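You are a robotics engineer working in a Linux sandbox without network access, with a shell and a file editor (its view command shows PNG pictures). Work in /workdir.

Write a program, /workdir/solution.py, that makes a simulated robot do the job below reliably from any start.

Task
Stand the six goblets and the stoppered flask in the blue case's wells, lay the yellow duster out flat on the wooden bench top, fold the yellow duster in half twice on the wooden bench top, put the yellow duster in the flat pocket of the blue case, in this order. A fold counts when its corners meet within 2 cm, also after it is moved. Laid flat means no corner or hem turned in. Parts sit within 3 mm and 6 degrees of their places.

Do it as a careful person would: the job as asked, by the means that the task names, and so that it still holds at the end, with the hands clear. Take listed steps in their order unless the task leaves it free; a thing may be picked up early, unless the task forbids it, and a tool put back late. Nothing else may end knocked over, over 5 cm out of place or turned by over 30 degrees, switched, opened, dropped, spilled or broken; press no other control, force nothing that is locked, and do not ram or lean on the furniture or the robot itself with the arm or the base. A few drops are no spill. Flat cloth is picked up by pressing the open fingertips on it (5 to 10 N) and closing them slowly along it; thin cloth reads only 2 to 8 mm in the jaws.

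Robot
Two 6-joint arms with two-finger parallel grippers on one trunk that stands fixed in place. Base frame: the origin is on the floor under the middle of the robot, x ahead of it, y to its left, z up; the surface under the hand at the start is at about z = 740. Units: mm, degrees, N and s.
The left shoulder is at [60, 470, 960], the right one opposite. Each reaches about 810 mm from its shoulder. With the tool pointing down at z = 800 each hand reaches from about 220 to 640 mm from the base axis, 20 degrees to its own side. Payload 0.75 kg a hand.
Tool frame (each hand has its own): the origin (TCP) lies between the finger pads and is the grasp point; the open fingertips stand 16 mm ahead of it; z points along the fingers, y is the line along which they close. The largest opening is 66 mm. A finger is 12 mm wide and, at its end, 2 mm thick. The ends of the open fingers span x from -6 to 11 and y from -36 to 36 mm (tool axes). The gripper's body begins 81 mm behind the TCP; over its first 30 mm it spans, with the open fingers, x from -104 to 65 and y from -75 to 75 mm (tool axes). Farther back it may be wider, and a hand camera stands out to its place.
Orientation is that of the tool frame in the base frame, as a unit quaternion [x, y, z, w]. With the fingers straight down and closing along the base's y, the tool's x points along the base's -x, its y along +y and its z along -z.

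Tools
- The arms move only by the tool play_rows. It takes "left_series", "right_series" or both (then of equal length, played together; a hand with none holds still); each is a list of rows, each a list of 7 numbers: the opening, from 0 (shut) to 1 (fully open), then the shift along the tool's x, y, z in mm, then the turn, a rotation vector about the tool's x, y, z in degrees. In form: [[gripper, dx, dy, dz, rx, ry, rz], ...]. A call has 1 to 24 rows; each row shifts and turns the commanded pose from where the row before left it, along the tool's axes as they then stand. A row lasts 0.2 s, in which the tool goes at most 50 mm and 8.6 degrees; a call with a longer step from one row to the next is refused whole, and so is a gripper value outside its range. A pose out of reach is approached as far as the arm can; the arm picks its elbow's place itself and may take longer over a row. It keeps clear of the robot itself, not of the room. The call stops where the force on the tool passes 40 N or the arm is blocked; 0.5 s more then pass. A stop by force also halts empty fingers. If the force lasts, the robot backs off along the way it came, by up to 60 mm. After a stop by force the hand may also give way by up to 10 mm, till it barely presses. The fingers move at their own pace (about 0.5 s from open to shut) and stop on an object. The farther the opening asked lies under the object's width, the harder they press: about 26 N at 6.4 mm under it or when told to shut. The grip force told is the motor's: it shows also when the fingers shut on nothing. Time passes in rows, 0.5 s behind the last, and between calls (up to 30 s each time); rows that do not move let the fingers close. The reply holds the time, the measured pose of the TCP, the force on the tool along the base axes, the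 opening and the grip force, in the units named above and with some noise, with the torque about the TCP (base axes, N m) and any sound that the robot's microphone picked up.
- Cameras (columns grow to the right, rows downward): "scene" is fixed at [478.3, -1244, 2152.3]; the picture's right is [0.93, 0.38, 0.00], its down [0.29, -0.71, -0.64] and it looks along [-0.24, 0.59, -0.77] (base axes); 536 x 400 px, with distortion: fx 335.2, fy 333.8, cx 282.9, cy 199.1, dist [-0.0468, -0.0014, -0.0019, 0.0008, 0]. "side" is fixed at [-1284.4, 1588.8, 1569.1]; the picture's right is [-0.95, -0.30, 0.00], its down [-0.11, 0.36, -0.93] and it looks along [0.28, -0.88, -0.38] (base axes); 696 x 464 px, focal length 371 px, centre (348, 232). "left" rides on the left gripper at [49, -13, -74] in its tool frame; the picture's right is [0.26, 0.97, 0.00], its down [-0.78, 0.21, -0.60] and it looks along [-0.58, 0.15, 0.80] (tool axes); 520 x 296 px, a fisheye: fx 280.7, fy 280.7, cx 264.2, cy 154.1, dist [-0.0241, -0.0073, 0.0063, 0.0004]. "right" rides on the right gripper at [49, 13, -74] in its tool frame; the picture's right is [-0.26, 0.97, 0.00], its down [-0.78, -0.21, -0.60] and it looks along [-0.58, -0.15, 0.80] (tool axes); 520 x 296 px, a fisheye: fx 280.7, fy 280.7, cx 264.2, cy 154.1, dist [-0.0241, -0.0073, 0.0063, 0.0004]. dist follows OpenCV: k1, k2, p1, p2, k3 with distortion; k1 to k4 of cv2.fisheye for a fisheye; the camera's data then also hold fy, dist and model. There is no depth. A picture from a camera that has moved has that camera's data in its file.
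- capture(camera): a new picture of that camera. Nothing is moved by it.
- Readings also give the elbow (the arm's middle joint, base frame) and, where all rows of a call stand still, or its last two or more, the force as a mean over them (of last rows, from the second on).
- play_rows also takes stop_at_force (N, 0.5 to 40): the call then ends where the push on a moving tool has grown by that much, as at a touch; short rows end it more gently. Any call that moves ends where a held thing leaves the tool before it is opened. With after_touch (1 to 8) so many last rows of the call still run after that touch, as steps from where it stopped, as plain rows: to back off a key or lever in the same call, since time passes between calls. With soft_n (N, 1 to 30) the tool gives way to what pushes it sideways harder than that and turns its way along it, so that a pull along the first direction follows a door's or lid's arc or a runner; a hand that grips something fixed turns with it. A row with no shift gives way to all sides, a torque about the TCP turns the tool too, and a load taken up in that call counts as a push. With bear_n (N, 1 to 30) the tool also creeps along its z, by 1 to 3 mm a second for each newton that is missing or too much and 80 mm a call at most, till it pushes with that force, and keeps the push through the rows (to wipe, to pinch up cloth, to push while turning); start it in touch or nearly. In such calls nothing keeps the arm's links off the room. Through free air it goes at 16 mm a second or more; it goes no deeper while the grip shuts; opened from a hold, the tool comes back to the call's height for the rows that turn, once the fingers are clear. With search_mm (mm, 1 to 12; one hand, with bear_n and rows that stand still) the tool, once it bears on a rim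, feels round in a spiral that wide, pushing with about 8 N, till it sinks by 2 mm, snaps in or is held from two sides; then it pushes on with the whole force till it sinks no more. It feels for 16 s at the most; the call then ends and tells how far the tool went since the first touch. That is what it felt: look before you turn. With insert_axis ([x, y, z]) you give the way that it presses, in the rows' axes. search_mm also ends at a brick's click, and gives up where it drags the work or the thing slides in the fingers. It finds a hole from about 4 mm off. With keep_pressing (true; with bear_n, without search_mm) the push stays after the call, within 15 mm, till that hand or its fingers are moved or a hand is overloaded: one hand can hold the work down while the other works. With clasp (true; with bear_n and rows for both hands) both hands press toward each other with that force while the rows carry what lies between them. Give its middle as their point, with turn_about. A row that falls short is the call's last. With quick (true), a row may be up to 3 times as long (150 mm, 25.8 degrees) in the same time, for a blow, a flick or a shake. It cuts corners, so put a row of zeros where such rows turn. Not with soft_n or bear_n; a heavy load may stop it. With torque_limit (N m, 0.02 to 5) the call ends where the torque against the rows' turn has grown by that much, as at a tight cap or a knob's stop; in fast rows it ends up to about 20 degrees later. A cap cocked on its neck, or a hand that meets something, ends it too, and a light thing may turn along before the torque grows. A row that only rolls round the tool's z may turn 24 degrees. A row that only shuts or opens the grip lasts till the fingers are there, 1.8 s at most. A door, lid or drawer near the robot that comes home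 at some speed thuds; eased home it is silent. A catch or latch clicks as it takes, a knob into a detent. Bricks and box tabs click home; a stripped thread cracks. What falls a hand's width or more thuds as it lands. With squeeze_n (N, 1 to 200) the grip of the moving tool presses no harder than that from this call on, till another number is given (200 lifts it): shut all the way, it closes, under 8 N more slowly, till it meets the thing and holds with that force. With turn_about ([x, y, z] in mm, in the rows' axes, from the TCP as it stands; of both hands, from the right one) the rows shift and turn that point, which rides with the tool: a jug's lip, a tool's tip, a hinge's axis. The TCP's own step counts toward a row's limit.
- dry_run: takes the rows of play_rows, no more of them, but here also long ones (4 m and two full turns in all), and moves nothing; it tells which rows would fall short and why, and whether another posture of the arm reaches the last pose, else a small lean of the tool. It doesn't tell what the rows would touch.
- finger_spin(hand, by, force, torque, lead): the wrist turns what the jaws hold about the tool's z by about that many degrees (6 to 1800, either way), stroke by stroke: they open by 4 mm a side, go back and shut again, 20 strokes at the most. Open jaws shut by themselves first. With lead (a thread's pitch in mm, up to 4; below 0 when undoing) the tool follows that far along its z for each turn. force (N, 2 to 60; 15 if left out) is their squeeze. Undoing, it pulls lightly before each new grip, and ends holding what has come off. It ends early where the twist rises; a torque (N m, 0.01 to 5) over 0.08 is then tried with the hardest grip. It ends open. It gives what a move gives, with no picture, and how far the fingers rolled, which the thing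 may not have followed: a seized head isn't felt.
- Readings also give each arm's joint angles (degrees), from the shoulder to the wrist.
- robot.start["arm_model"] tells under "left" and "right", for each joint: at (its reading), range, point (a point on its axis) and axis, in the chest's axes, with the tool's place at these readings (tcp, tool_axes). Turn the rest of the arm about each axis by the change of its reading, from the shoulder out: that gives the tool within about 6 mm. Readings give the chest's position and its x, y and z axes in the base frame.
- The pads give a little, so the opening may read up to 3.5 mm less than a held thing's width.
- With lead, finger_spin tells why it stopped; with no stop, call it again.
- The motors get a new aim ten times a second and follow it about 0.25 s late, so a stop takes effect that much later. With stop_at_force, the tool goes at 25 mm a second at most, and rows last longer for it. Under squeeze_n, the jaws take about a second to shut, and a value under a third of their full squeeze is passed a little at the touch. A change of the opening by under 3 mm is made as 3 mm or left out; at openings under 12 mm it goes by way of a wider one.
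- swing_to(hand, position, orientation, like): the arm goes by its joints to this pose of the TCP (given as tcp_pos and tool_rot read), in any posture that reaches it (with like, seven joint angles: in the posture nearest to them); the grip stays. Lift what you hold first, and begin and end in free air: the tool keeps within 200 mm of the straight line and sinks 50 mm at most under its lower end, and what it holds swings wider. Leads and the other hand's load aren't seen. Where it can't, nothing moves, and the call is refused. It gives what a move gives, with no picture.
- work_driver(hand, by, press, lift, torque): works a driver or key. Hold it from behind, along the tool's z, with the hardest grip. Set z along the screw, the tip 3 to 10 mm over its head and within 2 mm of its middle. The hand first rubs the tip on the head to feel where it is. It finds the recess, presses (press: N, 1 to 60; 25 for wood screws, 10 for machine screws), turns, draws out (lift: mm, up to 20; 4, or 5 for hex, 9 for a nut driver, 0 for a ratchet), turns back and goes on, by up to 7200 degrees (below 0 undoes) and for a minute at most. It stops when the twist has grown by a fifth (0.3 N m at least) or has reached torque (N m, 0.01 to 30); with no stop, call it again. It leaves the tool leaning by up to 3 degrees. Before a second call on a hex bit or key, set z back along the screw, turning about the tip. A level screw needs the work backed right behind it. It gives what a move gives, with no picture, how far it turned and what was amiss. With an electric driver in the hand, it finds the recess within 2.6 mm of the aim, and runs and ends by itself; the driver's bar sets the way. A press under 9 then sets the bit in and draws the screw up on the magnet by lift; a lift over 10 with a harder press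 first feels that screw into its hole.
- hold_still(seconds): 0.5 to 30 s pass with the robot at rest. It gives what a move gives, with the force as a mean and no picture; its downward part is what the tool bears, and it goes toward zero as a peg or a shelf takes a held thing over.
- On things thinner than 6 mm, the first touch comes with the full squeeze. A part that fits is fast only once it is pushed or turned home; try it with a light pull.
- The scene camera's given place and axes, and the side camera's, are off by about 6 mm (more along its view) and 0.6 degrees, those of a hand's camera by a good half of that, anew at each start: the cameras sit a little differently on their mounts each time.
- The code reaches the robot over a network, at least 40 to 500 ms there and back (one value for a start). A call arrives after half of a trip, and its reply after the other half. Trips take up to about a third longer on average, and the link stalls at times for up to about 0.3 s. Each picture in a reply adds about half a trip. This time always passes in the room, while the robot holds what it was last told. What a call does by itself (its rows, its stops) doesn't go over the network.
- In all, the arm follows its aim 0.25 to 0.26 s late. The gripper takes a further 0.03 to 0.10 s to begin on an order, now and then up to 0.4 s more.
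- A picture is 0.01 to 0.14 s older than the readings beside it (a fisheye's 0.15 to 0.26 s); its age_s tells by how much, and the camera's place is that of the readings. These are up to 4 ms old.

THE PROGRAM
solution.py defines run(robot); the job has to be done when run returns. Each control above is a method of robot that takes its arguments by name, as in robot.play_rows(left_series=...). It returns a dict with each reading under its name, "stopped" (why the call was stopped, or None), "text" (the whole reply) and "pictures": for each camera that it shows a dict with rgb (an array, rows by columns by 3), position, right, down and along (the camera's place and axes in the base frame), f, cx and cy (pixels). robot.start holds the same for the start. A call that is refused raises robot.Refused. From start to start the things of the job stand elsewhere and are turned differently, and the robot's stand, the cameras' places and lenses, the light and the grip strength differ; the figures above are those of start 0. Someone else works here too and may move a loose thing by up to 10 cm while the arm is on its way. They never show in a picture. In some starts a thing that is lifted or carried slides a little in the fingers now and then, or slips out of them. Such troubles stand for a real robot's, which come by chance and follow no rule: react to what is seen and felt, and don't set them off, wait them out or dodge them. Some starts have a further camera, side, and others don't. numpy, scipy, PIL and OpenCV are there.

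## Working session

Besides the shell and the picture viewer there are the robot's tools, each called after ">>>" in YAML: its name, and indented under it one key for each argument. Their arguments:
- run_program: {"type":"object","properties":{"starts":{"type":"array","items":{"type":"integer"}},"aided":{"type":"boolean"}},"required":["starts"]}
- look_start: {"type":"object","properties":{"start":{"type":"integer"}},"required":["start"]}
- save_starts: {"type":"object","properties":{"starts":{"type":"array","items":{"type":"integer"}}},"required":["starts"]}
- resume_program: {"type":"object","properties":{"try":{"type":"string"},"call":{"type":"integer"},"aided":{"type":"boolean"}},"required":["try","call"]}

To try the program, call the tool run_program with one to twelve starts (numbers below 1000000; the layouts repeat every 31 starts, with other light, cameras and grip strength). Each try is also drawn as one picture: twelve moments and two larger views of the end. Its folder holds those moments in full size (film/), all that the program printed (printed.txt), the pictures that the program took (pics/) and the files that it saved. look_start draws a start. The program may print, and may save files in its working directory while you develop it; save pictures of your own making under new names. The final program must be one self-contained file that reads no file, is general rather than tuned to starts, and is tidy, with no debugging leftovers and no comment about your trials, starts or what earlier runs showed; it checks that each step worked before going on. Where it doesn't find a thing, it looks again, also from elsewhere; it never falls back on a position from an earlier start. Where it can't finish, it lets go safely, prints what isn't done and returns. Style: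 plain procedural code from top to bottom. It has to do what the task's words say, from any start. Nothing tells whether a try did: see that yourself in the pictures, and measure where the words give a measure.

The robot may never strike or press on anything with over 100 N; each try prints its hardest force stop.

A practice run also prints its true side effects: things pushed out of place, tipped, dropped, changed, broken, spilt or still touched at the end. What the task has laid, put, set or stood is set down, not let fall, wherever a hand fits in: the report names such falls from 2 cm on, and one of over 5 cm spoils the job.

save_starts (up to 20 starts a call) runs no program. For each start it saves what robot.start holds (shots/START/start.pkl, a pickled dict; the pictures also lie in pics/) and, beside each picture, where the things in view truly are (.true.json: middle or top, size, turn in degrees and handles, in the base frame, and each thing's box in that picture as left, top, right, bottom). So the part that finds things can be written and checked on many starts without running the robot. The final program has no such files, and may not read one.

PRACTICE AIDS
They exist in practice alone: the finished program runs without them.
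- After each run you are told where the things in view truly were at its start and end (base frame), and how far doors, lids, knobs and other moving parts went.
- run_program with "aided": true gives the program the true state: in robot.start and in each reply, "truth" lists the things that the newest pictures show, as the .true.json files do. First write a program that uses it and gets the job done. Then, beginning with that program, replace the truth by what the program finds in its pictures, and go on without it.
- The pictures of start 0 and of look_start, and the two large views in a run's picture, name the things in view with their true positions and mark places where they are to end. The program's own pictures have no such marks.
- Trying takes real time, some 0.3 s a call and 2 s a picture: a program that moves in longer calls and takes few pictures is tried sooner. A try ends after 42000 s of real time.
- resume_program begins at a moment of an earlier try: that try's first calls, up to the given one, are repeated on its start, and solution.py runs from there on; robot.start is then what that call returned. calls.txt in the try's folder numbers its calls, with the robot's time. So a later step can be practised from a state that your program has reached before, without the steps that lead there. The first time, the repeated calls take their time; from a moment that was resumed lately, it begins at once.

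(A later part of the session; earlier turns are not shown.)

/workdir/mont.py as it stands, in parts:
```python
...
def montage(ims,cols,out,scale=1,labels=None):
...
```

```bash
cd /workdir; for d in $(ls -d runs/* | tail -2); do echo $d; cat $d/log.txt | cut -c1-200 | awk 'NR<12 || !/view/'; done
```

```text
runs/008_start1
[5 5s] view 0 right fits 287 off [13.5 -6.5  5.2  0.6  0.8  0.4]
[7 8s] view 1 right fits 261 off [ 1.9  2.  -0.1  0.1 -0.1  0. ]
[9 9s] view 2 right fits 242 off [ 5.5  3.   0.8 -0.   0.  -0. ]
[11 13s] view 3 right fits 352 off [ 3.  -3.7  0.5  0.1 -0.2 -0.3]
[13 15s] view 4 right fits 324 off [ 0.4 -1.3 -0.4  0.1 -0.  -0. ]
[15 17s] view 5 right fits 247 off [-0.6  0.6  0.  -0.1 -0.1  0.2]
[17 19s] view 6 right fits 299 off [ 0.5  0.8  0.7 -0.   0.1 -0. ]
[21 23s] view 7 right fits 139 off [ 0.5  0.7  0.1 -0.1  0.1 -0.1]
[24 25s] view 8 right fits 138 off [ 0.3  0.6 -0.1 -0.1  0.  -0.1]
[27 27s] view 9 right fits 116 off [ 0.3  0.6 -0.  -0.1  0.  -0.1]
[30 30s] view 10 right fits 102 off [ 0.3  0.5 -0.1 -0.2  0.1 -0.1]
[54 60s] Traceback (most recent call last):
  File "solution.py", line 741, in run
    main(Spy(robot))
    ~~~~^^^^^^^^^^^^
  File "solution.py", line 767, in main
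    ~~^^^^^^^^^^^^^^^^^^^^^^^^^^^^^^^^^^^^^^^^^^^^^^^^^^^^^^^^^^^^^^^^^^^^^^
  File "solution.py", line 397, in go
    raise GiveUp("a pose of the %s hand is out of its reach" % hand)
<run_path>.GiveUp: a pose of the left hand is out of its reach

[54 60s] real time 52
runs/008_start4
[5 6s] view 0 right fits 276 off [ -0.  -33.    1.3   3.8  -0.5   2.2]
[7 9s] view 1 right fits 280 off [ 1.7 -1.6 -0.6  0.  -0.3  0. ]
[9 12s] view 2 right fits 238 off [ 0.2 -3.7 -3.9 -0.2  0.  -0. ]
[11 16s] view 3 right fits 329 off [ 2.1  1.  -0.   0.2 -0.  -0.2]
[13 18s] view 4 right fits 305 off [-0.8 -0.6 -0.9  0.2 -0.  -0.1]
[15 21s] view 5 right fits 237 off [-1.9 -0.2 -0.2 -0.1 -0.2 -0.1]
[17 23s] view 6 right fits 303 off [ 0.3  0.3  0.4 -0.   0.1  0.1]
[21 28s] view 7 right fits 137 off [-0.1  0.1  0.2 -0.1  0.  -0. ]
[24 31s] view 8 right fits 127 off [ 0.   0.1  0.1 -0.2 -0.  -0. ]
[27 34s] view 9 right fits 117 off [-0.2  0.2  0.  -0.1 -0.1 -0.1]
[30 37s] view 10 right fits 97 off [ 0.1  0.3  0.  -0.1 -0.  -0.1]
[52 70s] Traceback (most recent call last):
  File "solution.py", line 741, in run
    main(Spy(robot))
    ~~~~^^^^^^^^^^^^
  File "solution.py", line 767, in main
    ~~^^^^^^^^^^^^^^^^^^^^^^^^^^^^^^^^^^^^^^^^^^^^^^^^^^^^^^^^^^^^^^^^^^^^^^
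  File "solution.py", line 397, in go
    raise GiveUp("a pose of the %s hand is out of its reach" % hand)
<run_path>.GiveUp: a pose of the left hand is out of its reach

[52 70s] real time 56
```

```bash
cd /workdir && cat build.sh && cat src/a_core.py
```

```text
#!/bin/bash
# build.sh TESTFILE : development build
cd /workdir; cat src/[a-s]_*.py src/z_dev.py src/$1.py > solution.py; python3 -c "import solution"
import cv2
import numpy as np
from scipy.ndimage import gaussian_filter1d
from scipy.optimize import least_squares
from scipy.spatial.transform import Rotation

# Lengths are in mm and angles in degrees. Heights count from the bench top = BENCH.
BENCH, BOARD, POCKET, INSERT, RIM = 740.0, 752.0, 756.0, 778.5, 782.0
SIDE = {"left": 1, "right": -1}
OTHER = {"left": "right", "right": "left"}
FULL = 66.0                      # largest opening
TIP = 16.0                       # fingertips ahead of the TCP
UP = np.array([0.0, 0.0, 1.0])

ARM = {"left": {}, "right": {}}  # what is known of each arm
WORLD = {}                       # the robot, the case's pose, the things found


class GiveUp(Exception):
    """The job cannot go on."""


# ---------------------------------------------------------------- poses

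def turn(axis, angle):
    """Rotation about the x (0), y (1) or z (2) axis."""
    c, s = np.cos(np.radians(angle)), np.sin(np.radians(angle))
    i, j = (axis + 1) % 3, (axis + 2) % 3
    R = np.eye(3)
    R[i, i], R[j, j], R[i, j], R[j, i] = c, c, -s, s
    return R


def spin(vector):
    return cv2.Rodrigues(np.radians(np.asarray(vector, float)))[0]


def spin_of(R):
    return Rotation.from_matrix(R).as_rotvec(degrees=True)


def pose(position, R=None):
    T = np.eye(4)
    T[:3, 3] = position
    if R is not None:
        T[:3, :3] = R
    return T


def inverse(T):
    return pose(-T[:3, :3].T @ T[:3, 3], T[:3, :3].T)


def carry(T, points):
    return np.asarray(points, float) @ T[:3, :3].T + T[:3, 3]


def shifted(T, shift):
    return pose(T[:3, 3] + shift, T[:3, :3])


def nudged(T, x):
    """T shifted by x[:3] and turned about its own origin by x[3:], in world axes."""
    return pose(T[:3, 3] + x[:3], spin(x[3:6]) @ T[:3, :3])


def gap(A, B):
    """The nudge that takes B to A."""
    return np.r_[A[:3, 3] - B[:3, 3], spin_of(A[:3, :3] @ B[:3, :3].T)]


def unit(v):
    v = np.asarray(v, float)
    return v / (np.linalg.norm(v, axis=-1, keepdims=True) + 1e-12)


def length(v):
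    return float(np.linalg.norm(v))


def heading(v):
    return float(np.degrees(np.arctan2(v[1], v[0])))


def toward(angle):
    return turn(2, angle)[:, 0]


def wrapped(angle):
    return (angle + 180.0) % 360.0 - 180.0


def aimed(yaw, tilt=0.0):
    """Fingers down, tilted forward by tilt; the camera looks toward yaw."""
    return turn(2, yaw) @ turn(1, 180.0 - tilt)


# ---------------------------------------------------------------- arm model

LINKS = np.array([[0, 0, 0], [60, 0, 299.85], [0, 0, 300], [0, 0, 0], [0, 0, 0], [0, 0, 199.8]])
JOINT_AXES = (2, 1, 1, 2, 1, 2)
JOINT_LOW = np.array([-170, -95, 32, -165, -98, -168])
JOINT_HIGH = np.array([170, 66, 172, 165, 121, 168])
# Unknown errors of an arm: base (6), joint zeros (6), sag (4), camera mount (6), and their spread.
ERROR_SPREAD = np.array([7, 7, 4, .5, .5, .5, 1.2, 1, 1, 2.5, 2.5, 2.5, .06, .15, .5, .5,
                         2, 2, 2, .35, .35, .35])


def shoulder(hand):
    return np.array([60.0, 470.0 * SIDE[hand], 960.0])


def bearing(hand, point):
    return heading(np.asarray(point)[:2] - shoulder(hand)[:2])


def chain(hand, q):
    """Tool pose, joint places and joint axes at joint angles q."""
    p, R, places, axes = shoulder(hand), np.eye(3), [], []
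    for k, link, angle in zip(JOINT_AXES, LINKS, q):
        sign = -SIDE[hand] if k == 2 else 1
        places.append(p)
        axes.append(sign * R[:, k])
        R = R @ turn(k, sign * angle)
        p = p + R @ link
    return pose(p, R), np.array(places), np.array(axes)


def joints_for(hand, T, near):
    """Joint angles for pose T, elbow up and nearest to `near`; None beyond the arm's length."""
    s = -SIDE[hand]
    w = T[:3, 3] - LINKS[5, 2] * T[:3, 2] - shoulder(hand)
    upper, fore, d = length(LINKS[1]), LINKS[2, 2], length(w)
    if not 60 < d < upper + fore:
        return None
    crank = np.degrees(np.arctan2(LINKS[1, 0], LINKS[1, 2]))
    bend = np.degrees(np.arccos((d * d - upper ** 2 - fore ** 2) / (2 * upper * fore)))
    rise = np.degrees(np.arccos((d * d + upper ** 2 - fore ** 2) / (2 * upper * d)))
    q1 = np.degrees(np.arctan2(np.hypot(w[0], w[1]), w[2])) - rise - crank
    q2 = bend + crank
    M = (turn(2, heading(w)) @ turn(1, q1 + q2)).T @ T[:3, :3]
    pitch = np.degrees(np.arccos(np.clip(M[2, 2], -1, 1)))
    a, c = heading(M[:2, 2]), heading([-M[2, 0], M[2, 1]])
    both = [np.array([s * heading(w), q1, q2, s * wrapped(a + f), p, s * wrapped(c + f)])
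            for f, p in ((0, pitch), (180, -pitch))]
    return min(both, key=lambda q: abs(q[3] - near[3]) + abs(q[4] - near[4]))


def gravity_load(hand, q):
    """Rough torque of the arm's own weight on each joint, N m."""
    T, places, axes = chain(hand, q)
    masses = (((places[1] + places[2]) / 2, 0.8, 2), ((places[2] + places[4]) / 2, 0.9, 4),
              (places[4] + 70 * T[:3, 2], 0.9, 6))
    load = np.zeros(6)
    for centre, kg, n in masses:
        arm = centre - places[:n]
        load[:n] += 0.00981 * kg * (axes[:n, 1] * arm[:, 0] - axes[:n, 0] * arm[:, 1])
    return load


def joint_errors(hand, q, errors):
    return errors[6:12] + np.r_[0, errors[12:16], 0] * gravity_load(hand, q)


def base_error(hand, errors):
    R = spin(errors[3:6])
    return pose(shoulder(hand) + errors[:3] - R @ shoulder(hand), R)


def true_tool(hand, q):
    errors = ARM[hand]["errors"]
    return base_error(hand, errors) @ chain(hand, q + joint_errors(hand, q, errors))[0]


def true_joints(hand, T, near):
    """Motor angles that truly bring the tool to T; None if it is out of the arm's range."""
    errors = ARM[hand]["errors"]
    real = joints_for(hand, inverse(base_error(hand, errors)) @ T, near)
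    if real is None:
        return None
    q = real - joint_errors(hand, real - errors[6:12], errors)
    return q if np.all((q > JOINT_LOW) & (q < JOINT_HIGH)) else None


def reachable(hand, T):
    """Whether the arm reaches T with its wrist bent the usual way."""
    q = true_joints(hand, T, np.array([0, 0, 0, 0, 90, 0]))
    return q is not None and q[4] > 12 and abs(q[3]) < 125


def mount(hand):
    """The camera's pose in the tool frame."""
    return nudged(ARM[hand]["mount"], ARM[hand]["errors"][16:])


def tool(hand):
    return true_tool(hand, ARM[hand]["q"])


def camera_model(hand, q):
    """The camera's pose at q, and how it changes with each of the arm's errors."""
    errors = ARM[hand]["errors"]
    B = base_error(hand, errors)
    T, places, axes = chain(hand, q + joint_errors(hand, q, errors))
    T, places, axes = B @ T, carry(B, places), axes @ B[:3, :3].T
    C = T @ mount(hand)
    J = np.zeros((6, 22))
    J[:3, :3] = np.eye(3)
    J[:, 3:6] = np.vstack([np.radians(np.cross(np.eye(3), C[:3, 3] - shoulder(hand))).T, np.eye(3)])
    J[:, 6:12] = np.vstack([np.radians(np.cross(axes, C[:3, 3] - places)).T, axes.T])
    J[:, 12:16] = J[:, 7:11] * gravity_load(hand, q)[1:5]
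    J[:3, 16:19] = J[3:, 19:] = T[:3, :3]
    return C, J


def fit_errors(hand):
    """Fit the arm's errors to all camera poses measured so far."""
    arm = ARM[hand]
    for _ in range(3 if len(arm["sightings"]) < 8 else 1):
        H, b = arm["prior"].copy(), arm["prior"] @ (arm["prior_mean"] - arm["errors"])
        for q, seen, weight in arm["sightings"]:
            C, J = camera_model(hand, q)
            miss = gap(seen, C)
            trust = 1.0 if len(arm["sightings"]) < 6 else 1 / (1 + miss @ weight @ miss / 30)
            H += trust * J.T @ weight @ J
            b += trust * J.T @ weight @ miss
        arm["doubt"] = np.linalg.inv(H)
        arm["errors"] = arm["errors"] + arm["doubt"] @ b


# ---------------------------------------------------------------- moving

def read_pose(reply, hand):
    return pose(reply[hand + "_tcp_pos"], Rotation.from_quat(reply[hand + "_tool_rot"]).as_matrix())


def take_readings(reply):
    for hand, arm in ARM.items():
        told = np.array(reply[hand + "_joint angles"])[[0, 1, 3, 4, 5, 6]]
        q = joints_for(hand, read_pose(reply, hand), told)
        arm["q"] = q if q is not None and np.abs(q - told).max() < 1.0 else told
        arm["width"] = reply[hand + "_grip_width"]
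        arm["force"] = np.array(reply.get(hand + "_mean force", reply[hand + "_contact_force"]))
    return reply


def wake_up(robot):
    WORLD.clear()
    WORLD["robot"] = robot
    take_readings(robot.start)
    for hand, arm in ARM.items():
        s = SIDE[hand]
        arm.update(errors=np.zeros(22), prior_mean=np.zeros(22), prior=np.diag(ERROR_SPREAD ** -2.0),
                   doubt=np.diag(ERROR_SPREAD ** 2), sightings=[], grip=FULL, anchored=False,
                   command=read_pose(robot.start, hand),
                   lag=np.array([[0.15, -0.02, -0.15, 0.15, 0.15, 0.15],
                                 [-0.15, -0.22, -1.0, -0.15, -0.15, -0.15]]))
        arm["mount"] = inverse(arm["command"]) @ told_camera(robot.start["pictures"][hand])


def lag_scale(hand, q):
    """The shoulder's friction grows with its load."""
    return np.array([1, max(gravity_load(hand, q)[1], 2.0), 1, 1, 1, 1])


def rows_between(A, B, grip):
    step = inverse(A) @ B
    rotation = spin_of(step[:3, :3])
    n = int(max(1, np.ceil(length(step[:3, 3]) / 49), np.ceil(length(rotation) / 8.5)))
    part = spin(rotation / n)
    shifts = [np.linalg.matrix_power(part.T, k) @ step[:3, 3] / n for k in range(n)]
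    return [[grip / FULL, *map(float, s), *map(float, rotation / n)] for s in shifts]


def still_rows(hand, n):
    return [[ARM[hand]["grip"] / FULL, 0, 0, 0, 0, 0, 0] for _ in range(n)]


def line(A, B, speed=30.0, n=None):
    """Poses from A (left out) to B, at most `speed` mm apart."""
    d = gap(B, A)
    n = n or int(max(1, np.ceil(length(d[:3]) / speed), np.ceil(length(d[3:]) / min(7.0, speed / 3))))
    return [nudged(A, d * k / n) for k in range(1, n + 1)]


def joint_path(hand, poses, q=None):
    """Motor angles along a path of true poses; None if the arm cannot follow it."""
    q, path = ARM[hand]["q"] if q is None else q, []
    for T in poses:
        new = true_joints(hand, T, q)
        if new is None or np.abs(new - q).max() > 60:
            return None
        q = new
        path.append(q)
    return path


def commands_for(hand, path):
    """Commanded poses that lead the joints along a path, each ahead by its friction."""
    arm = ARM[hand]
    at = arm["q"].copy()
    aim = joints_for(hand, arm["command"], at)
    aim = at.copy() if aim is None else aim
    commands, travel = [], np.zeros(6)
    for q in path:
        step = q - at
        moves = np.abs(step) > 0.06
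        lag = np.where(step > 0, arm["lag"][0], arm["lag"][1]) * lag_scale(hand, q)
        aim = np.where(moves, q + lag, aim)
        travel = np.where(moves, np.where(step * travel > 0, travel, 0) + step, travel)
        at = np.where(moves, q, at)
        commands.append(chain(hand, aim)[0])
    return commands, aim, travel


def play(series, **options):
    """Play rows for one or both hands. Returns the reason if they were cut short."""
    count = len(next(iter(series.values())))
    for first in range(0, count, 24):
        parts = {hand + "_series": rows[first:first + 24] for hand, rows in series.items()}
        reply = take_readings(WORLD["robot"].play_rows(**parts, **options))
        why = reply["stopped"] or ("out of reach" if "out of reach" in reply["text"] else None)
        if why or "bear_n" in options:
            for hand in series:
                ARM[hand].update(command=chain(hand, ARM[hand]["q"])[0], anchored=False)
        if why:
            dev_print("stopped:", why)  #DEV
            return why
    return None


def follow(paths, rest=0, **options):
    """Lead one or both hands along paths of motor angles of equal length."""
    plans = {hand: commands_for(hand, path) for hand, path in paths.items()}
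    series = {hand: [] for hand in paths}
    for k in range(len(next(iter(paths.values())))):
        steps = {hand: rows_between(ARM[hand]["command"], plans[hand][0][k], ARM[hand]["grip"])
                 for hand in paths}
        most = max(len(rows) for rows in steps.values())
        for hand, rows in steps.items():
            series[hand] += rows + still_rows(hand, most - len(rows))
            ARM[hand]["command"] = plans[hand][0][k]
    why = play({hand: rows + still_rows(hand, rest) for hand, rows in series.items()}, **options)
    for hand, (_, aim, travel) in plans.items():
        arm = ARM[hand]
        if arm["anchored"] and not options:
            seen = (aim - arm["q"]) / lag_scale(hand, arm["q"])
            for k, moved in enumerate((travel > 1.5, travel < -1.5)):
                arm["lag"][k] += 0.2 * moved * np.clip(seen - arm["lag"][k], -0.3, 0.3)
    return why


def trace(hand, poses, **options):
    path = joint_path(hand, poses)
    if path is None:
        raise GiveUp("a move of the %s hand is out of its reach" % hand)
    return follow({hand: path}, **options)


def move(hand, T, speed=30.0, grip=None, **options):
    """Move the tool in a straight line to the true pose T."""
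    if grip is not None:
        ARM[hand]["grip"] = float(grip)
    return trace(hand, line(tool(hand), T, speed), **options)


def anchor(hand):
    """In free air: make the commanded pose known again after a call that changed it."""
    arm = ARM[hand]
    if arm["anchored"]:
        return
    T = chain(hand, arm["q"] + arm["lag"].mean(0) * lag_scale(hand, arm["q"]))[0]
    q = arm["q"]
    try:
        take_readings(WORLD["robot"].swing_to(
            hand=hand, position=T[:3, 3].tolist(), orientation=Rotation.from_matrix(T[:3, :3]).as_quat().tolist(),
            like=[float(a) for a in (q[0], q[1], 0, q[2], q[3], q[4], q[5])]))
    except WORLD["robot"].Refused as refusal:
        dev_print("anchor refused", refusal)  #DEV
        return
    arm.update(command=T, anchored=True)


def joint_line(hand, goal, q=None):
    q = ARM[hand]["q"] if q is None else q
    n = int(max(1, np.ceil(np.max(np.abs(goal - q) / [4, 4, 5, 7, 7, 7]))))
    return [q + (goal - q) * k / n for k in range(1, n + 1)]


def go(hand, T, grip=None, **options):
    """Move through free air to T: straight if the arm can, else by its joints."""
    anchor(hand)
    if grip is not None:
        ARM[hand]["grip"] = float(grip)
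    goal = true_joints(hand, T, np.array([0, 0, 0, 0, 90, 0]))
    if goal is None:
        raise GiveUp("a pose of the %s hand is out of its reach" % hand)
    path = joint_path(hand, line(tool(hand), T, 38.0))
    if path is None or np.abs(path[-1] - goal).max() > 1:
        path = joint_line(hand, goal)
    return follow({hand: path}, **options)


def set_grip(hand, width, **options):
    ARM[hand]["grip"] = float(width)
    return play({hand: still_rows(hand, 2)}, **options)
```

```bash
cd /workdir && cat src/b_see.py && cat src/z_dev.py && cat src/t_measure.py && ls runs src
```

```text
# ---------------------------------------------------------------- pictures

def told_camera(picture):
    u, _, vt = np.linalg.svd(np.array([picture["right"], picture["down"], picture["along"]]).T)
    return pose(picture["position"], u @ vt)


def project(view, points, T=None):
    """Pixels of world points in a hand camera's picture."""
    T = view["T"] if T is None else T
    c = (np.asarray(points, float) - T[:3, 3]) @ T[:3, :3]
    r = np.hypot(c[..., 0], c[..., 1]) + 1e-9
    a = np.arctan2(r, c[..., 2])
    k, a2 = view["dist"], np.minimum(a * a, 2.0)
    scale = a * (1 + a2 * (k[0] + a2 * (k[1] + a2 * (k[2] + a2 * k[3])))) / r
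    return np.stack([view["f"] * scale * c[..., 0] + view["cx"], view["fy"] * scale * c[..., 1] + view["cy"]], -1)


def rays(view, pixels):
    """World directions of pixels."""
    pixels = np.asarray(pixels, float)
    x, y = (pixels[..., 0] - view["cx"]) / view["f"], (pixels[..., 1] - view["cy"]) / view["fy"]
    d = np.hypot(x, y) + 1e-9
    a, k = d, view["dist"]
    for _ in range(5):
        a2 = a * a
        a = d / (1 + a2 * (k[0] + a2 * (k[1] + a2 * (k[2] + a2 * k[3]))))
    return np.stack([np.sin(a) * x / d, np.sin(a) * y / d, np.cos(a)], -1) @ view["T"][:3, :3].T


def on_level(view, pixels, z):
    """Where the rays of pixels meet the height z."""
    d, eye = rays(view, pixels), view["T"][:3, 3]
    return eye + d * ((z - eye[2]) / np.minimum(d[..., 2], -1e-3))[..., None]


def sample(image, pixels, outside=0.0):
    flat = np.asarray(pixels, np.float32).reshape(-1, 2)
    count = len(flat)
    grid = np.resize(flat, (count // 1024 + 1, 1024, 2))
    got = cv2.remap(image, grid[..., 0], grid[..., 1], cv2.INTER_LINEAR,
                    borderMode=cv2.BORDER_CONSTANT, borderValue=(outside,) * 4)
    return got.reshape(-1, *image.shape[2:])[:count].reshape(*np.shape(pixels)[:-1], *image.shape[2:])


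def level_grid(x0, x1, y0, y1, z, step):
    x, y = np.meshgrid(np.arange(x0, x1, step), np.arange(y0, y1, step), indexing="ij")
    return np.stack([x, y, np.full(x.shape, float(z))], -1)


def chroma(colour):
    c = np.asarray(colour, float) + 8
    return c / c.sum(-1, keepdims=True)


def snap(hand):
    """A picture from the hand's camera, placed by the arm model."""
    view = dict(WORLD["robot"].capture(camera=hand)["pictures"][hand])
    arm = ARM[hand]
    q = joints_for(hand, told_camera(view) @ inverse(arm["mount"]), arm["q"])
    if q is None or np.abs(q - arm["q"]).max() > 3:
        q = arm["q"]
    view.update(hand=hand, q=q, width=arm["width"], image=view["rgb"].astype(np.float32),
                T=camera_model(hand, q)[0], fixed=False)
    dev_view(view)  #DEV
    return view


# ---------------------------------------------------------------- the case as a landmark

# The case's frame: origin under its middle, x from the pocket to the wells.
GOBLET_WELLS = [(118, 72), (60, 72), (60, 24), (118, -72), (60, -24), (60, -72)]
FLASK_WELL = (118, 0)
SHADES = dict(rim=(85, 100, 160), wall=(25, 25, 50), red=(195, 65, 85), shade=(110, 35, 50),
              felt=(65, 130, 95), trim=(190, 150, 100), wood=(160, 122, 88))


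def case_edges(eye):
    """The edges of case and board seen from `eye`: points, tangents, normals, colours on both sides."""
    parts = []

    def add(points, tangents, normals, inner, outer):
        parts.append([np.broadcast_to(np.asarray(v, float), points.shape)
                      for v in (points, tangents, normals, SHADES[inner], SHADES[outer])])

    def straight(a, b, normal, inner, outer, visible=True):
        if visible:
            points = np.linspace(a, b, int(length(np.subtract(b, a)) / 7))[1:-1]
            add(points, unit(np.subtract(b, a)), normal, inner, outer)

    height = max(eye[2] - RIM, 1.0)
    for s in (-1, 1):
        out, n = (eye[1] * s - 100) / height, (0, s, 0)
        straight((-155, 100 * s, RIM), (155, 100 * s, RIM), n, "rim",
                 "wall" if out > 0.1 else "felt" if s < 0 else "wood", not 0 < out < 0.1)
        straight((-151, 96 * s, RIM), (30, 96 * s, RIM), n, "wall" if out < -0.1 else "red", "rim",
                 not -0.12 < out < -0.02)
        straight((30, 96 * s, RIM), (151, 96 * s, RIM), n, "red", "rim", out > -0.15)
        out, n = (eye[0] * s - 155) / height, (s, 0, 0)
        straight((155 * s, -100, RIM), (155 * s, 100, RIM), n, "rim", "wall" if out > 0.1 else "wood",
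                 out > 0.1 or out < (-0.5 if s > 0 else 0))
        straight((151 * s, -96, RIM), (151 * s, 96, RIM), n, "wall" if out < -0.1 and s < 0 else "red", "rim",
                 out > -0.3 if s > 0 else not -0.12 < out < -0.02)
        straight((159 * s, -287.3, BOARD), (159 * s, -120, BOARD), n, "felt", "trim")
    straight((30, -96, INSERT), (30, 96, INSERT), (1, 0, 0), "shade", "red", eye[0] < 10)
    straight((-155, -100, BOARD), (155, -100, BOARD), (0, 1, 0), "felt", "wall", (-eye[1] - 100) / height > 0.15)
    straight((-159, -287.3, BOARD), (159, -287.3, BOARD), (0, 1, 0), "trim", "felt")
    ring = np.array([toward(a) for a in range(0, 360, 20)])
    for (x, y), radius in [(well, 15.05) for well in GOBLET_WELLS] + [(FLASK_WELL, 23.2)]:
        add((x, y, INSERT) + radius * ring, np.cross(UP, ring), ring, "shade", "red")
    return [np.concatenate(column) for column in zip(*parts)]


def edge_normals(view, T, points, tangents, normals):
    """Pixels of edge points, and the edges' normals in the picture."""
    at = project(view, points, T)
    along = unit(project(view, points + tangents, T) - at)
    n = np.stack([-along[:, 1], along[:, 0]], 1)
    return at, n * np.sign(((project(view, points + normals, T) - at) * n).sum(1))[:, None]


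def profiles(image, at, n, offsets):
    """The picture along lines across an edge."""
    along = np.stack([n[:, 1], -n[:, 0]], 1)[:, None]
    pixels = at[:, None] + offsets[None, :, None] * n[:, None]
    return sum(sample(image, pixels + k * along) for k in (-1, 0, 1)) / 3


def best_steps(slope, merit, offsets):
    """For each profile the place of its best peak of slope, and that peak's merit."""
    peak = np.zeros(slope.shape, bool)
    peak[:, 1:-1] = (slope[:, 1:-1] >= slope[:, :-2]) & (slope[:, 1:-1] > slope[:, 2:])
    merit = np.where(peak, merit, 0)
    rows, j = np.arange(len(slope)), np.clip(merit.argmax(1), 1, len(offsets) - 2)
    a, b, c = slope[rows, j - 1], slope[rows, j], slope[rows, j + 1]
    return offsets[j] + 0.25 * (a - c) / np.minimum(a - 2 * b + c, -1e-6), merit[rows, j]


def inside(view, pixels, margin=3):
    rows, columns = view["rgb"].shape[:2]
    return np.all((pixels > margin) & (pixels < np.array([columns, rows]) - 1 - margin), -1)


def find_case_edges(view, T, reach):
    """Look for the case's edges within `reach` pixels of where a camera at T (case frame) sees them."""
    points, tangents, normals, inner, outer = case_edges(T[:3, 3])
    at, n = edge_normals(view, T, points, tangents, normals)
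    use = inside(view, at)
    points, at, n, inner, outer = points[use], at[use], n[use], inner[use], outer[use]
    if not len(points):
        return points, at, n
    offsets = np.arange(-reach - 2, reach + 2.1, 0.5)
    colours = profiles(view["image"], at, n, offsets)
    slope = 2 * gaussian_filter1d((colours * unit(outer - inner)[:, None]).sum(-1), 1.3, axis=1, order=1)[:, 4:-4]
    wrong = 0
    for seen, shade in ((colours[:, :-8], inner), (colours[:, 8:], outer)):
        thin = (shade == SHADES["rim"]).all(1) | (shade == SHADES["trim"]).all(1)
        off = np.linalg.norm(chroma(seen) - chroma(shade)[:, None], axis=-1)
        wrong = np.maximum(wrong, np.where(thin, 0.4, 1.0)[:, None] * off / 0.15)
    shift, merit = best_steps(slope, slope * np.exp(-wrong ** 2) * (wrong < 1), offsets[4:-4])
    good = merit > 2.5
    return points[good], (at + shift[:, None] * n)[good], n[good]


def pixel_slopes(view, T, points, n):
    """How far edge points move along their normals for each nudge of the camera."""
    at = project(view, points, T)
    return np.stack([((project(view, points, nudged(T, 0.01 * e)) - at) * n).sum(1) / 0.01 for e in np.eye(6)], 1)


def track_case(view, guess, doubt):
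    """The camera's pose from the case's edges, starting at `guess`; with its weight and the edges that fit."""
    to_case, prior = inverse(WORLD["case"]), np.linalg.inv(doubt)
    spread = 5 * np.sqrt(np.trace(doubt[3:, 3:])) + 1.2 * np.sqrt(np.trace(doubt[:3, :3]))
    T, H, fits = guess, np.zeros((6, 6)), 0
    for reach in [r for r in (22, 14, 8) if r < 3 * spread] + [5, 3, 2]:
        points, found, n = find_case_edges(view, to_case @ T, reach)
        if len(points) < 15:
            return guess, np.zeros((6, 6)), 0
        points, scale = carry(WORLD["case"], points), max(0.4, reach / 6)
        J = pixel_slopes(view, T, points, n)
        for _ in range(5):
            miss = ((found - project(view, points, T)) * n).sum(1)
            w = 1 / (1 + (miss / scale) ** 2) / (1.5 * scale) ** 2
            H = J.T @ (w[:, None] * J)
            T = nudged(T, np.linalg.solve(H + prior, J.T @ (w * miss) + prior @ gap(guess, T)))
        fits = int((np.abs(miss) < 0.5).sum())
        if reach == 2 and fits < 0.55 * len(points):
            fits = 0
    return T, H, fits


def match_case(view):
    """Rough pose of the case as this picture shows it, or None."""
    step = 5.0
    grid = level_grid(100, 850, -600, 600, 770, step)
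    r, g, b = np.moveaxis(sample(view["image"], project(view, grid)), -1, 0)
    lit = np.maximum(np.maximum(r, g), b) > 95
    red = np.where((r > 1.7 * g) & (r > 1.4 * b) & (b > 0.9 * g) & lit, 1.0, -0.7 * lit).astype(np.float32)
    green = ((g > 1.25 * r) & (g > 1.05 * b) & (g > 50)).astype(np.float32)
    patch, best = level_grid(-330, 331, -330, 331, 0, step), (0, None)
    for yaw in range(-180, 180, 4):
        x, y, _ = np.moveaxis(patch @ turn(2, yaw), -1, 0)
        lining = (np.abs(x) < 151) & (np.abs(y) < 96)
        border = (np.abs(x) < 185) & (np.abs(y) < 130) & ~lining
        felt = (np.abs(x) < 159) & (y < -100) & (y > -287)
        score = sum(cv2.filter2D(layer, -1, kernel.astype(np.float32), borderType=cv2.BORDER_CONSTANT)
                    for layer, kernel in ((red, lining), (-np.maximum(red, 0), border), (0.5 * green, felt)))
        at = np.unravel_index(score.argmax(), score.shape)
        if score[at] > best[0]:
            best = (score[at], pose([*grid[at][:2], 0], turn(2, yaw)))
    return best[1] if best[0] > 1200 else None


POSE_NOISE = np.diag(np.array([0.6, 0.6, 0.7, 0.12, 0.12, 0.12]) ** 2)


def fix_view(view, guess=None):
    """Correct a picture's pose by the case, if it shows, and learn the arm's errors from it."""
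    hand = view["hand"]
    C, J = camera_model(hand, view["q"])
    T, H, fits = track_case(view, C if guess is None else guess, J @ ARM[hand]["doubt"] @ J.T + 3 * POSE_NOISE)
    view.update(T=C, fixed=fits >= (40 if len(ARM[hand]["sightings"]) > 3 else 120))
    if view["fixed"]:
        view["T"] = T
        if fits >= 90:
            weight = np.linalg.inv(np.linalg.inv(H + 1e-6 * np.eye(6)) + POSE_NOISE)
            ARM[hand]["sightings"] = (ARM[hand]["sightings"] + [(view["q"], T, weight)])
            fit_errors(hand)
    dev_print("view", view.get("id"), hand, "fits", fits, "off", gap(T, C).round(1))  #DEV
    return view


def look(hand):
    return fix_view(snap(hand))


def viewing_pose(hand, target, yaw, tilt, distance):
    """The tool's pose that shows `target` in the open upper middle of its camera's picture."""
    R = aimed(yaw, tilt)
    sight = R @ unit([-0.40, 0.10 * SIDE[hand], 0.91])
    return pose(np.asarray(target) - distance * sight - R @ ARM[hand]["mount"][:3, 3], R)


def park(hand):
    go(hand, pose([300, 430 * SIDE[hand], 1010], aimed(0)))


def calibrate(hand):
    """Find the case and look at it from several sides, to learn how this arm's readings are off."""
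    for y in (0, 150, -150, 300, -300):
        spot = [450, y, RIM] if "case" not in WORLD else carry(WORLD["case"], [0, y / 3, RIM])
        T = viewing_pose(hand, spot, bearing(hand, spot) * 0.6, 10, 340)
        if not reachable(hand, T):
            continue
        go(hand, T, grip=FULL, rest=1)
        view = snap(hand)
        seen = match_case(view)
        if seen is None:
            continue
        known = "case" in WORLD
        WORLD.setdefault("case", seen)
        if fix_view(view, WORLD["case"] @ inverse(seen) @ view["T"])["fixed"]:
            break
        if not known:
            del WORLD["case"]
    else:
        raise GiveUp("the blue case was not found")
    middle = carry(WORLD["case"], [20, -20, RIM])
    for swing, tilt, distance in ((-30, 10, 300), (-55, -5, 260), (-10, 30, 260), (25, 25, 330),
                                  (60, 5, 280), (15, -8, 230), (-5, 5, 360)):
        for more in (0, 8, 16, 24, 32):
            T = viewing_pose(hand, middle, bearing(hand, middle) - SIDE[hand] * swing, tilt + more, distance)
            if T[2, 3] > 915 and reachable(hand, T):
                go(hand, T, rest=1)
                look(hand)
                break
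    if len(ARM[hand]["sightings"]) < 4:
        raise GiveUp("the %s camera does not make out the case" % hand)


# ---------------------------------------------------------------- development harness
import pickle, time, traceback
DEV = dict(views=[], calls=[], lines=[], n=0)
np.set_printoptions(linewidth=200, suppress=True, precision=1)


class Spy:
    def __init__(self, robot):
        self._r, self.start, self.Refused = robot, robot.start, robot.Refused
        DEV["truth"] = robot.start.get("truth"); DEV["clock"] = robot.start.get("clock")

    def __getattr__(self, name):
        def call(**k):
            DEV["n"] += 1
            r = getattr(self._r, name)(**k)
            DEV["truth"] = r.get("truth"); DEV["clock"] = r.get("clock", DEV.get("clock"))
            DEV["calls"].append((DEV["n"], name, {a: b for a, b in k.items() if "series" not in a}, r["text"], r.get("truth")))
            return r
        return call


def dev_print(*a):
    DEV["lines"].append("[%d %.0fs] " % (DEV["n"], DEV.get("clock") or 0) + " ".join(str(x) for x in a))


def dev_view(view):
    view["id"] = len(DEV["views"]); view["call"] = DEV["n"]; view["truth"] = DEV.get("truth")
    view["tools"] = {h: tool(h) for h in ARM}; view["mount"] = mount(view["hand"]); view["case"] = WORLD.get("case")
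    DEV["views"].append(view)


def dev_truth(name):
    return [t for t in DEV.get("truth") or [] if t["name"] == name]


def dev_scene():
    WORLD["robot"].capture(camera="scene")


def dev_save():
    for v in DEV["views"]:
        for k in [k for k, x in v.items() if k != "rgb" and isinstance(x, np.ndarray) and x.size > 20000]:
            del v[k]
    pickle.dump(dict(views=DEV["views"], calls=DEV["calls"], arm=ARM, world={k: v for k, v in WORLD.items() if k != "robot"},
                     extra=DEV.get("extra")), open("log.pkl", "wb"))
    open("log.txt", "w").write("\n".join(DEV["lines"]) + "\n")


def run(robot):
    t = time.time()
    try:
        main(Spy(robot))
    except Exception:
        dev_print(traceback.format_exc()); print(traceback.format_exc()[-600:])
    dev_print("real time", round(time.time() - t))
    dev_save()


def main(robot):
    wake_up(robot)
    park("left"); calibrate("right")
    C = WORLD["case"]; c = np.array(dev_truth("blue presentation case")[0]["centre"]); c[2] = 0
    W = C @ pose(-c)
    things = {n: [carry(W, t["centre"]) for t in dev_truth(n)] for n in ("small goblet", "engraved flask", "flask stopper")}
    DEV["extra"] = things
    # finger pictures at several openings over the red pocket
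    go("right", viewing_pose("right", carry(C, [-60, 0, RIM]), 40, -10, 150))
    for w in (66, 50, 34, 18, 0):
        set_grip("right", w); set_grip("right", w); look("right")["tag"] = "finger"
    set_grip("right", 66); move("right", shifted(tool("right"), [0, 0, 100]))
    for n, ps in things.items():
        for p in ps[:1] + [p for p in ps[1:] if p[2] < 760]:
            for yaw, tilt, d in ((20, 10, 220), (-20, 35, 240), (70, 35, 240), (30, 45, 300)):
                T = viewing_pose("right", p, yaw, tilt, d)
                if reachable("right", T) and T[2, 3] > 885:
                    go("right", T, rest=1); look("right")["tag"] = n
    park("right"); calibrate("left")
    go("left", viewing_pose("left", carry(C, [-60, 0, RIM]), -40, -10, 150))
    for w in (66, 50, 34, 18, 0):
        set_grip("left", w); set_grip("left", w); look("left")["tag"] = "finger"
    go("left", pose([430, 130, 930], aimed(-40)), grip=34)
    go("right", viewing_pose("right", [430, 130, 985], 70, 62, 290), rest=1)
    for yaw in (-110, -65, -20, 25, 70):
        go("left", pose([430, 130, 930], aimed(yaw)), rest=1); snap("right")["tag"] = "gripper"
    for h in ARM: dev_print(h, ARM[h]["errors"].round(2), "\n", np.sqrt(np.diag(ARM[h]["doubt"])).round(2), "\n", ARM[h]["lag"].round(2).tolist())
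runs:
003_start0
004_start1
004_start3
005_start14
005_start4
005_start5
005_start7
006_start0
007_start19
007_start5
008_start1
008_start4

src:
a_core.py
b_see.py
t_measure.py
x0.py
z_dev.py
```

```bash
cd /workdir && python3 -c "
import pickle,numpy as np,cv2
from mont import montage
for s in (1,4):
    L=pickle.load(open(f'runs/008_start{s}/log.pkl','rb'))
    V=[v for v in L['views'] if v.get('tag')]
    print(s,[(v['id'],v['tag'],round(v['width'],1)) for v in V])
    print(L['extra'])
" ; cat mont.py; cat geo.py | head -60
```

```text
1 [(7, 'finger', 66.0), (8, 'finger', 50.0), (9, 'finger', 34.0), (10, 'finger', 18.0), (11, 'finger', 0.0), (12, 'small goblet', 65.5), (13, 'engraved flask', 65.5), (14, 'engraved flask', 65.5), (15, 'engraved flask', 65.5), (16, 'flask stopper', 65.5)]
{'small goblet': [array([ 326., -287.,  782.]), array([ 352., -343.,  782.]), array([ 421., -333.,  782.]), array([ 535., -316.,  782.]), array([ 421., -263.,  782.]), array([ 487., -238.,  782.])], 'engraved flask': [array([ 575., -233.,  805.])], 'flask stopper': [array([ 580., -318.,  773.])]}
4 [(7, 'finger', 65.9), (8, 'finger', 50.0), (9, 'finger', 34.0), (10, 'finger', 18.1), (11, 'finger', 0.0), (12, 'small goblet', 65.9), (13, 'engraved flask', 65.9), (14, 'engraved flask', 65.9), (15, 'engraved flask', 65.9)]
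{'small goblet': [array([ 300., -300.,  782.]), array([ 308., -371.,  782.]), array([ 503., -242.,  782.]), array([ 415., -351.,  782.]), array([ 448., -294.,  782.]), array([ 554., -437.,  756.])], 'engraved flask': [array([ 592., -263.,  805.])], 'flask stopper': [array([ 492., -429.,  751.])]}
import cv2,sys,numpy as np
def montage(ims,cols,out,scale=1,labels=None):
    ims=[cv2.imread(i) if isinstance(i,str) else i for i in ims]
    ims=[cv2.resize(i,None,fx=scale,fy=scale,interpolation=cv2.INTER_CUBIC if scale>1 else cv2.INTER_AREA) if scale!=1 else i.copy() for i in ims]
    h=max(i.shape[0] for i in ims); w=max(i.shape[1] for i in ims)
    rows=(len(ims)+cols-1)//cols
    M=np.zeros((rows*h,cols*w,3),np.uint8)
    for k,i in enumerate(ims):
        if labels: cv2.putText(i,str(labels[k]),(3,14),0,0.5,(0,0,0),3);cv2.putText(i,str(labels[k]),(3,14),0,0.5,(255,255,255),1)
        M[(k//cols)*h:(k//cols)*h+i.shape[0],(k%cols)*w:(k%cols)*w+i.shape[1]]=i
    cv2.imwrite(out,M)
if __name__=='__main__':
    import os
    out,cols,scale=sys.argv[1],int(sys.argv[2]),float(sys.argv[3])
    montage(sys.argv[4:],cols,out,scale,[os.path.basename(f)[:-4] for f in sys.argv[4:]])
import numpy as np, cv2, pickle
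from scipy.spatial.transform import Rotation as Rot
def campose(p):
    T=np.eye(4); R=np.array([p['right'],p['down'],p['along']]).T; u,_,vt=np.linalg.svd(R); T[:3,:3]=u@vt; T[:3,3]=p['position']; return T
def project(p,T,X):
    c=(np.asarray(X,float)-T[:3,3])@T[:3,:3]
    r=np.hypot(c[...,0],c[...,1])+1e-9; th=np.arctan2(r,c[...,2]); k=p['dist']; t2=th*th
    d=th*(1+t2*(k[0]+t2*(k[1]+t2*(k[2]+t2*k[3]))))/r
    return np.stack([p['f']*d*c[...,0]+p['cx'],p['fy']*d*c[...,1]+p['cy']],-1)
def rays(p,T,uv):
    uv=np.asarray(uv,float); x=(uv[...,0]-p['cx'])/p['f']; y=(uv[...,1]-p['cy'])/p['fy']; d=np.hypot(x,y)+1e-9; th=d.copy(); k=p['dist']
    for _ in range(6):
        t2=th*th; th=d/(1+t2*(k[0]+t2*(k[1]+t2*(k[2]+t2*k[3]))))
    return np.stack([np.sin(th)*x/d,np.sin(th)*y/d,np.cos(th)],-1)@T[:3,:3].T
def seg(a,b,n=30): return np.linspace(a,b,n)
def rect(x0,x1,y0,y1,z,n=30):
    c=[(x0,y0,z),(x1,y0,z),(x1,y1,z),(x0,y1,z)]
    return np.vstack([seg(c[i],c[(i+1)%4],n) for i in range(4)])
def draw(im,uv,s,col=(0,255,255),r=1):
    for u,v in uv.reshape(-1,2):
        if abs(u)<5000 and abs(v)<5000: cv2.circle(im,(int(((u+.5)*s-.5)*8),int(((v+.5)*s-.5)*8)),r*8,col,-1,cv2.LINE_AA,3)
def big(p,s): return cv2.resize(p['rgb'][:,:,::-1],None,fx=s,fy=s,interpolation=cv2.INTER_CUBIC)
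def pics(run):
    L=pickle.load(open(run+'/log.pkl','rb')); out=[]; last=None
    for e in L:
        if 'clock' in e['r']: last=e
        if e['tag']!='start':
            for c,p in e['r'].get('pictures',{}).items(): out.append((c,p,last,e))
    return L,out
```

```bash
cd /workdir && python3 -c "
import pickle,numpy as np,cv2
from mont import montage
ims=[];lab=[]
for s,ids in ((1,(7,9,10,11,12,13,14,15,16)),(4,(12,13,15))):
    L=pickle.load(open(f'runs/008_start{s}/log.pkl','rb'))
    for i in ids: ims.append(L['views'][i]['rgb'][:,:,::-1].copy()); lab.append(f'{s}:{i}')
montage(ims,3,'v/a.png',1,lab)
"
```

```text
(no output)
```

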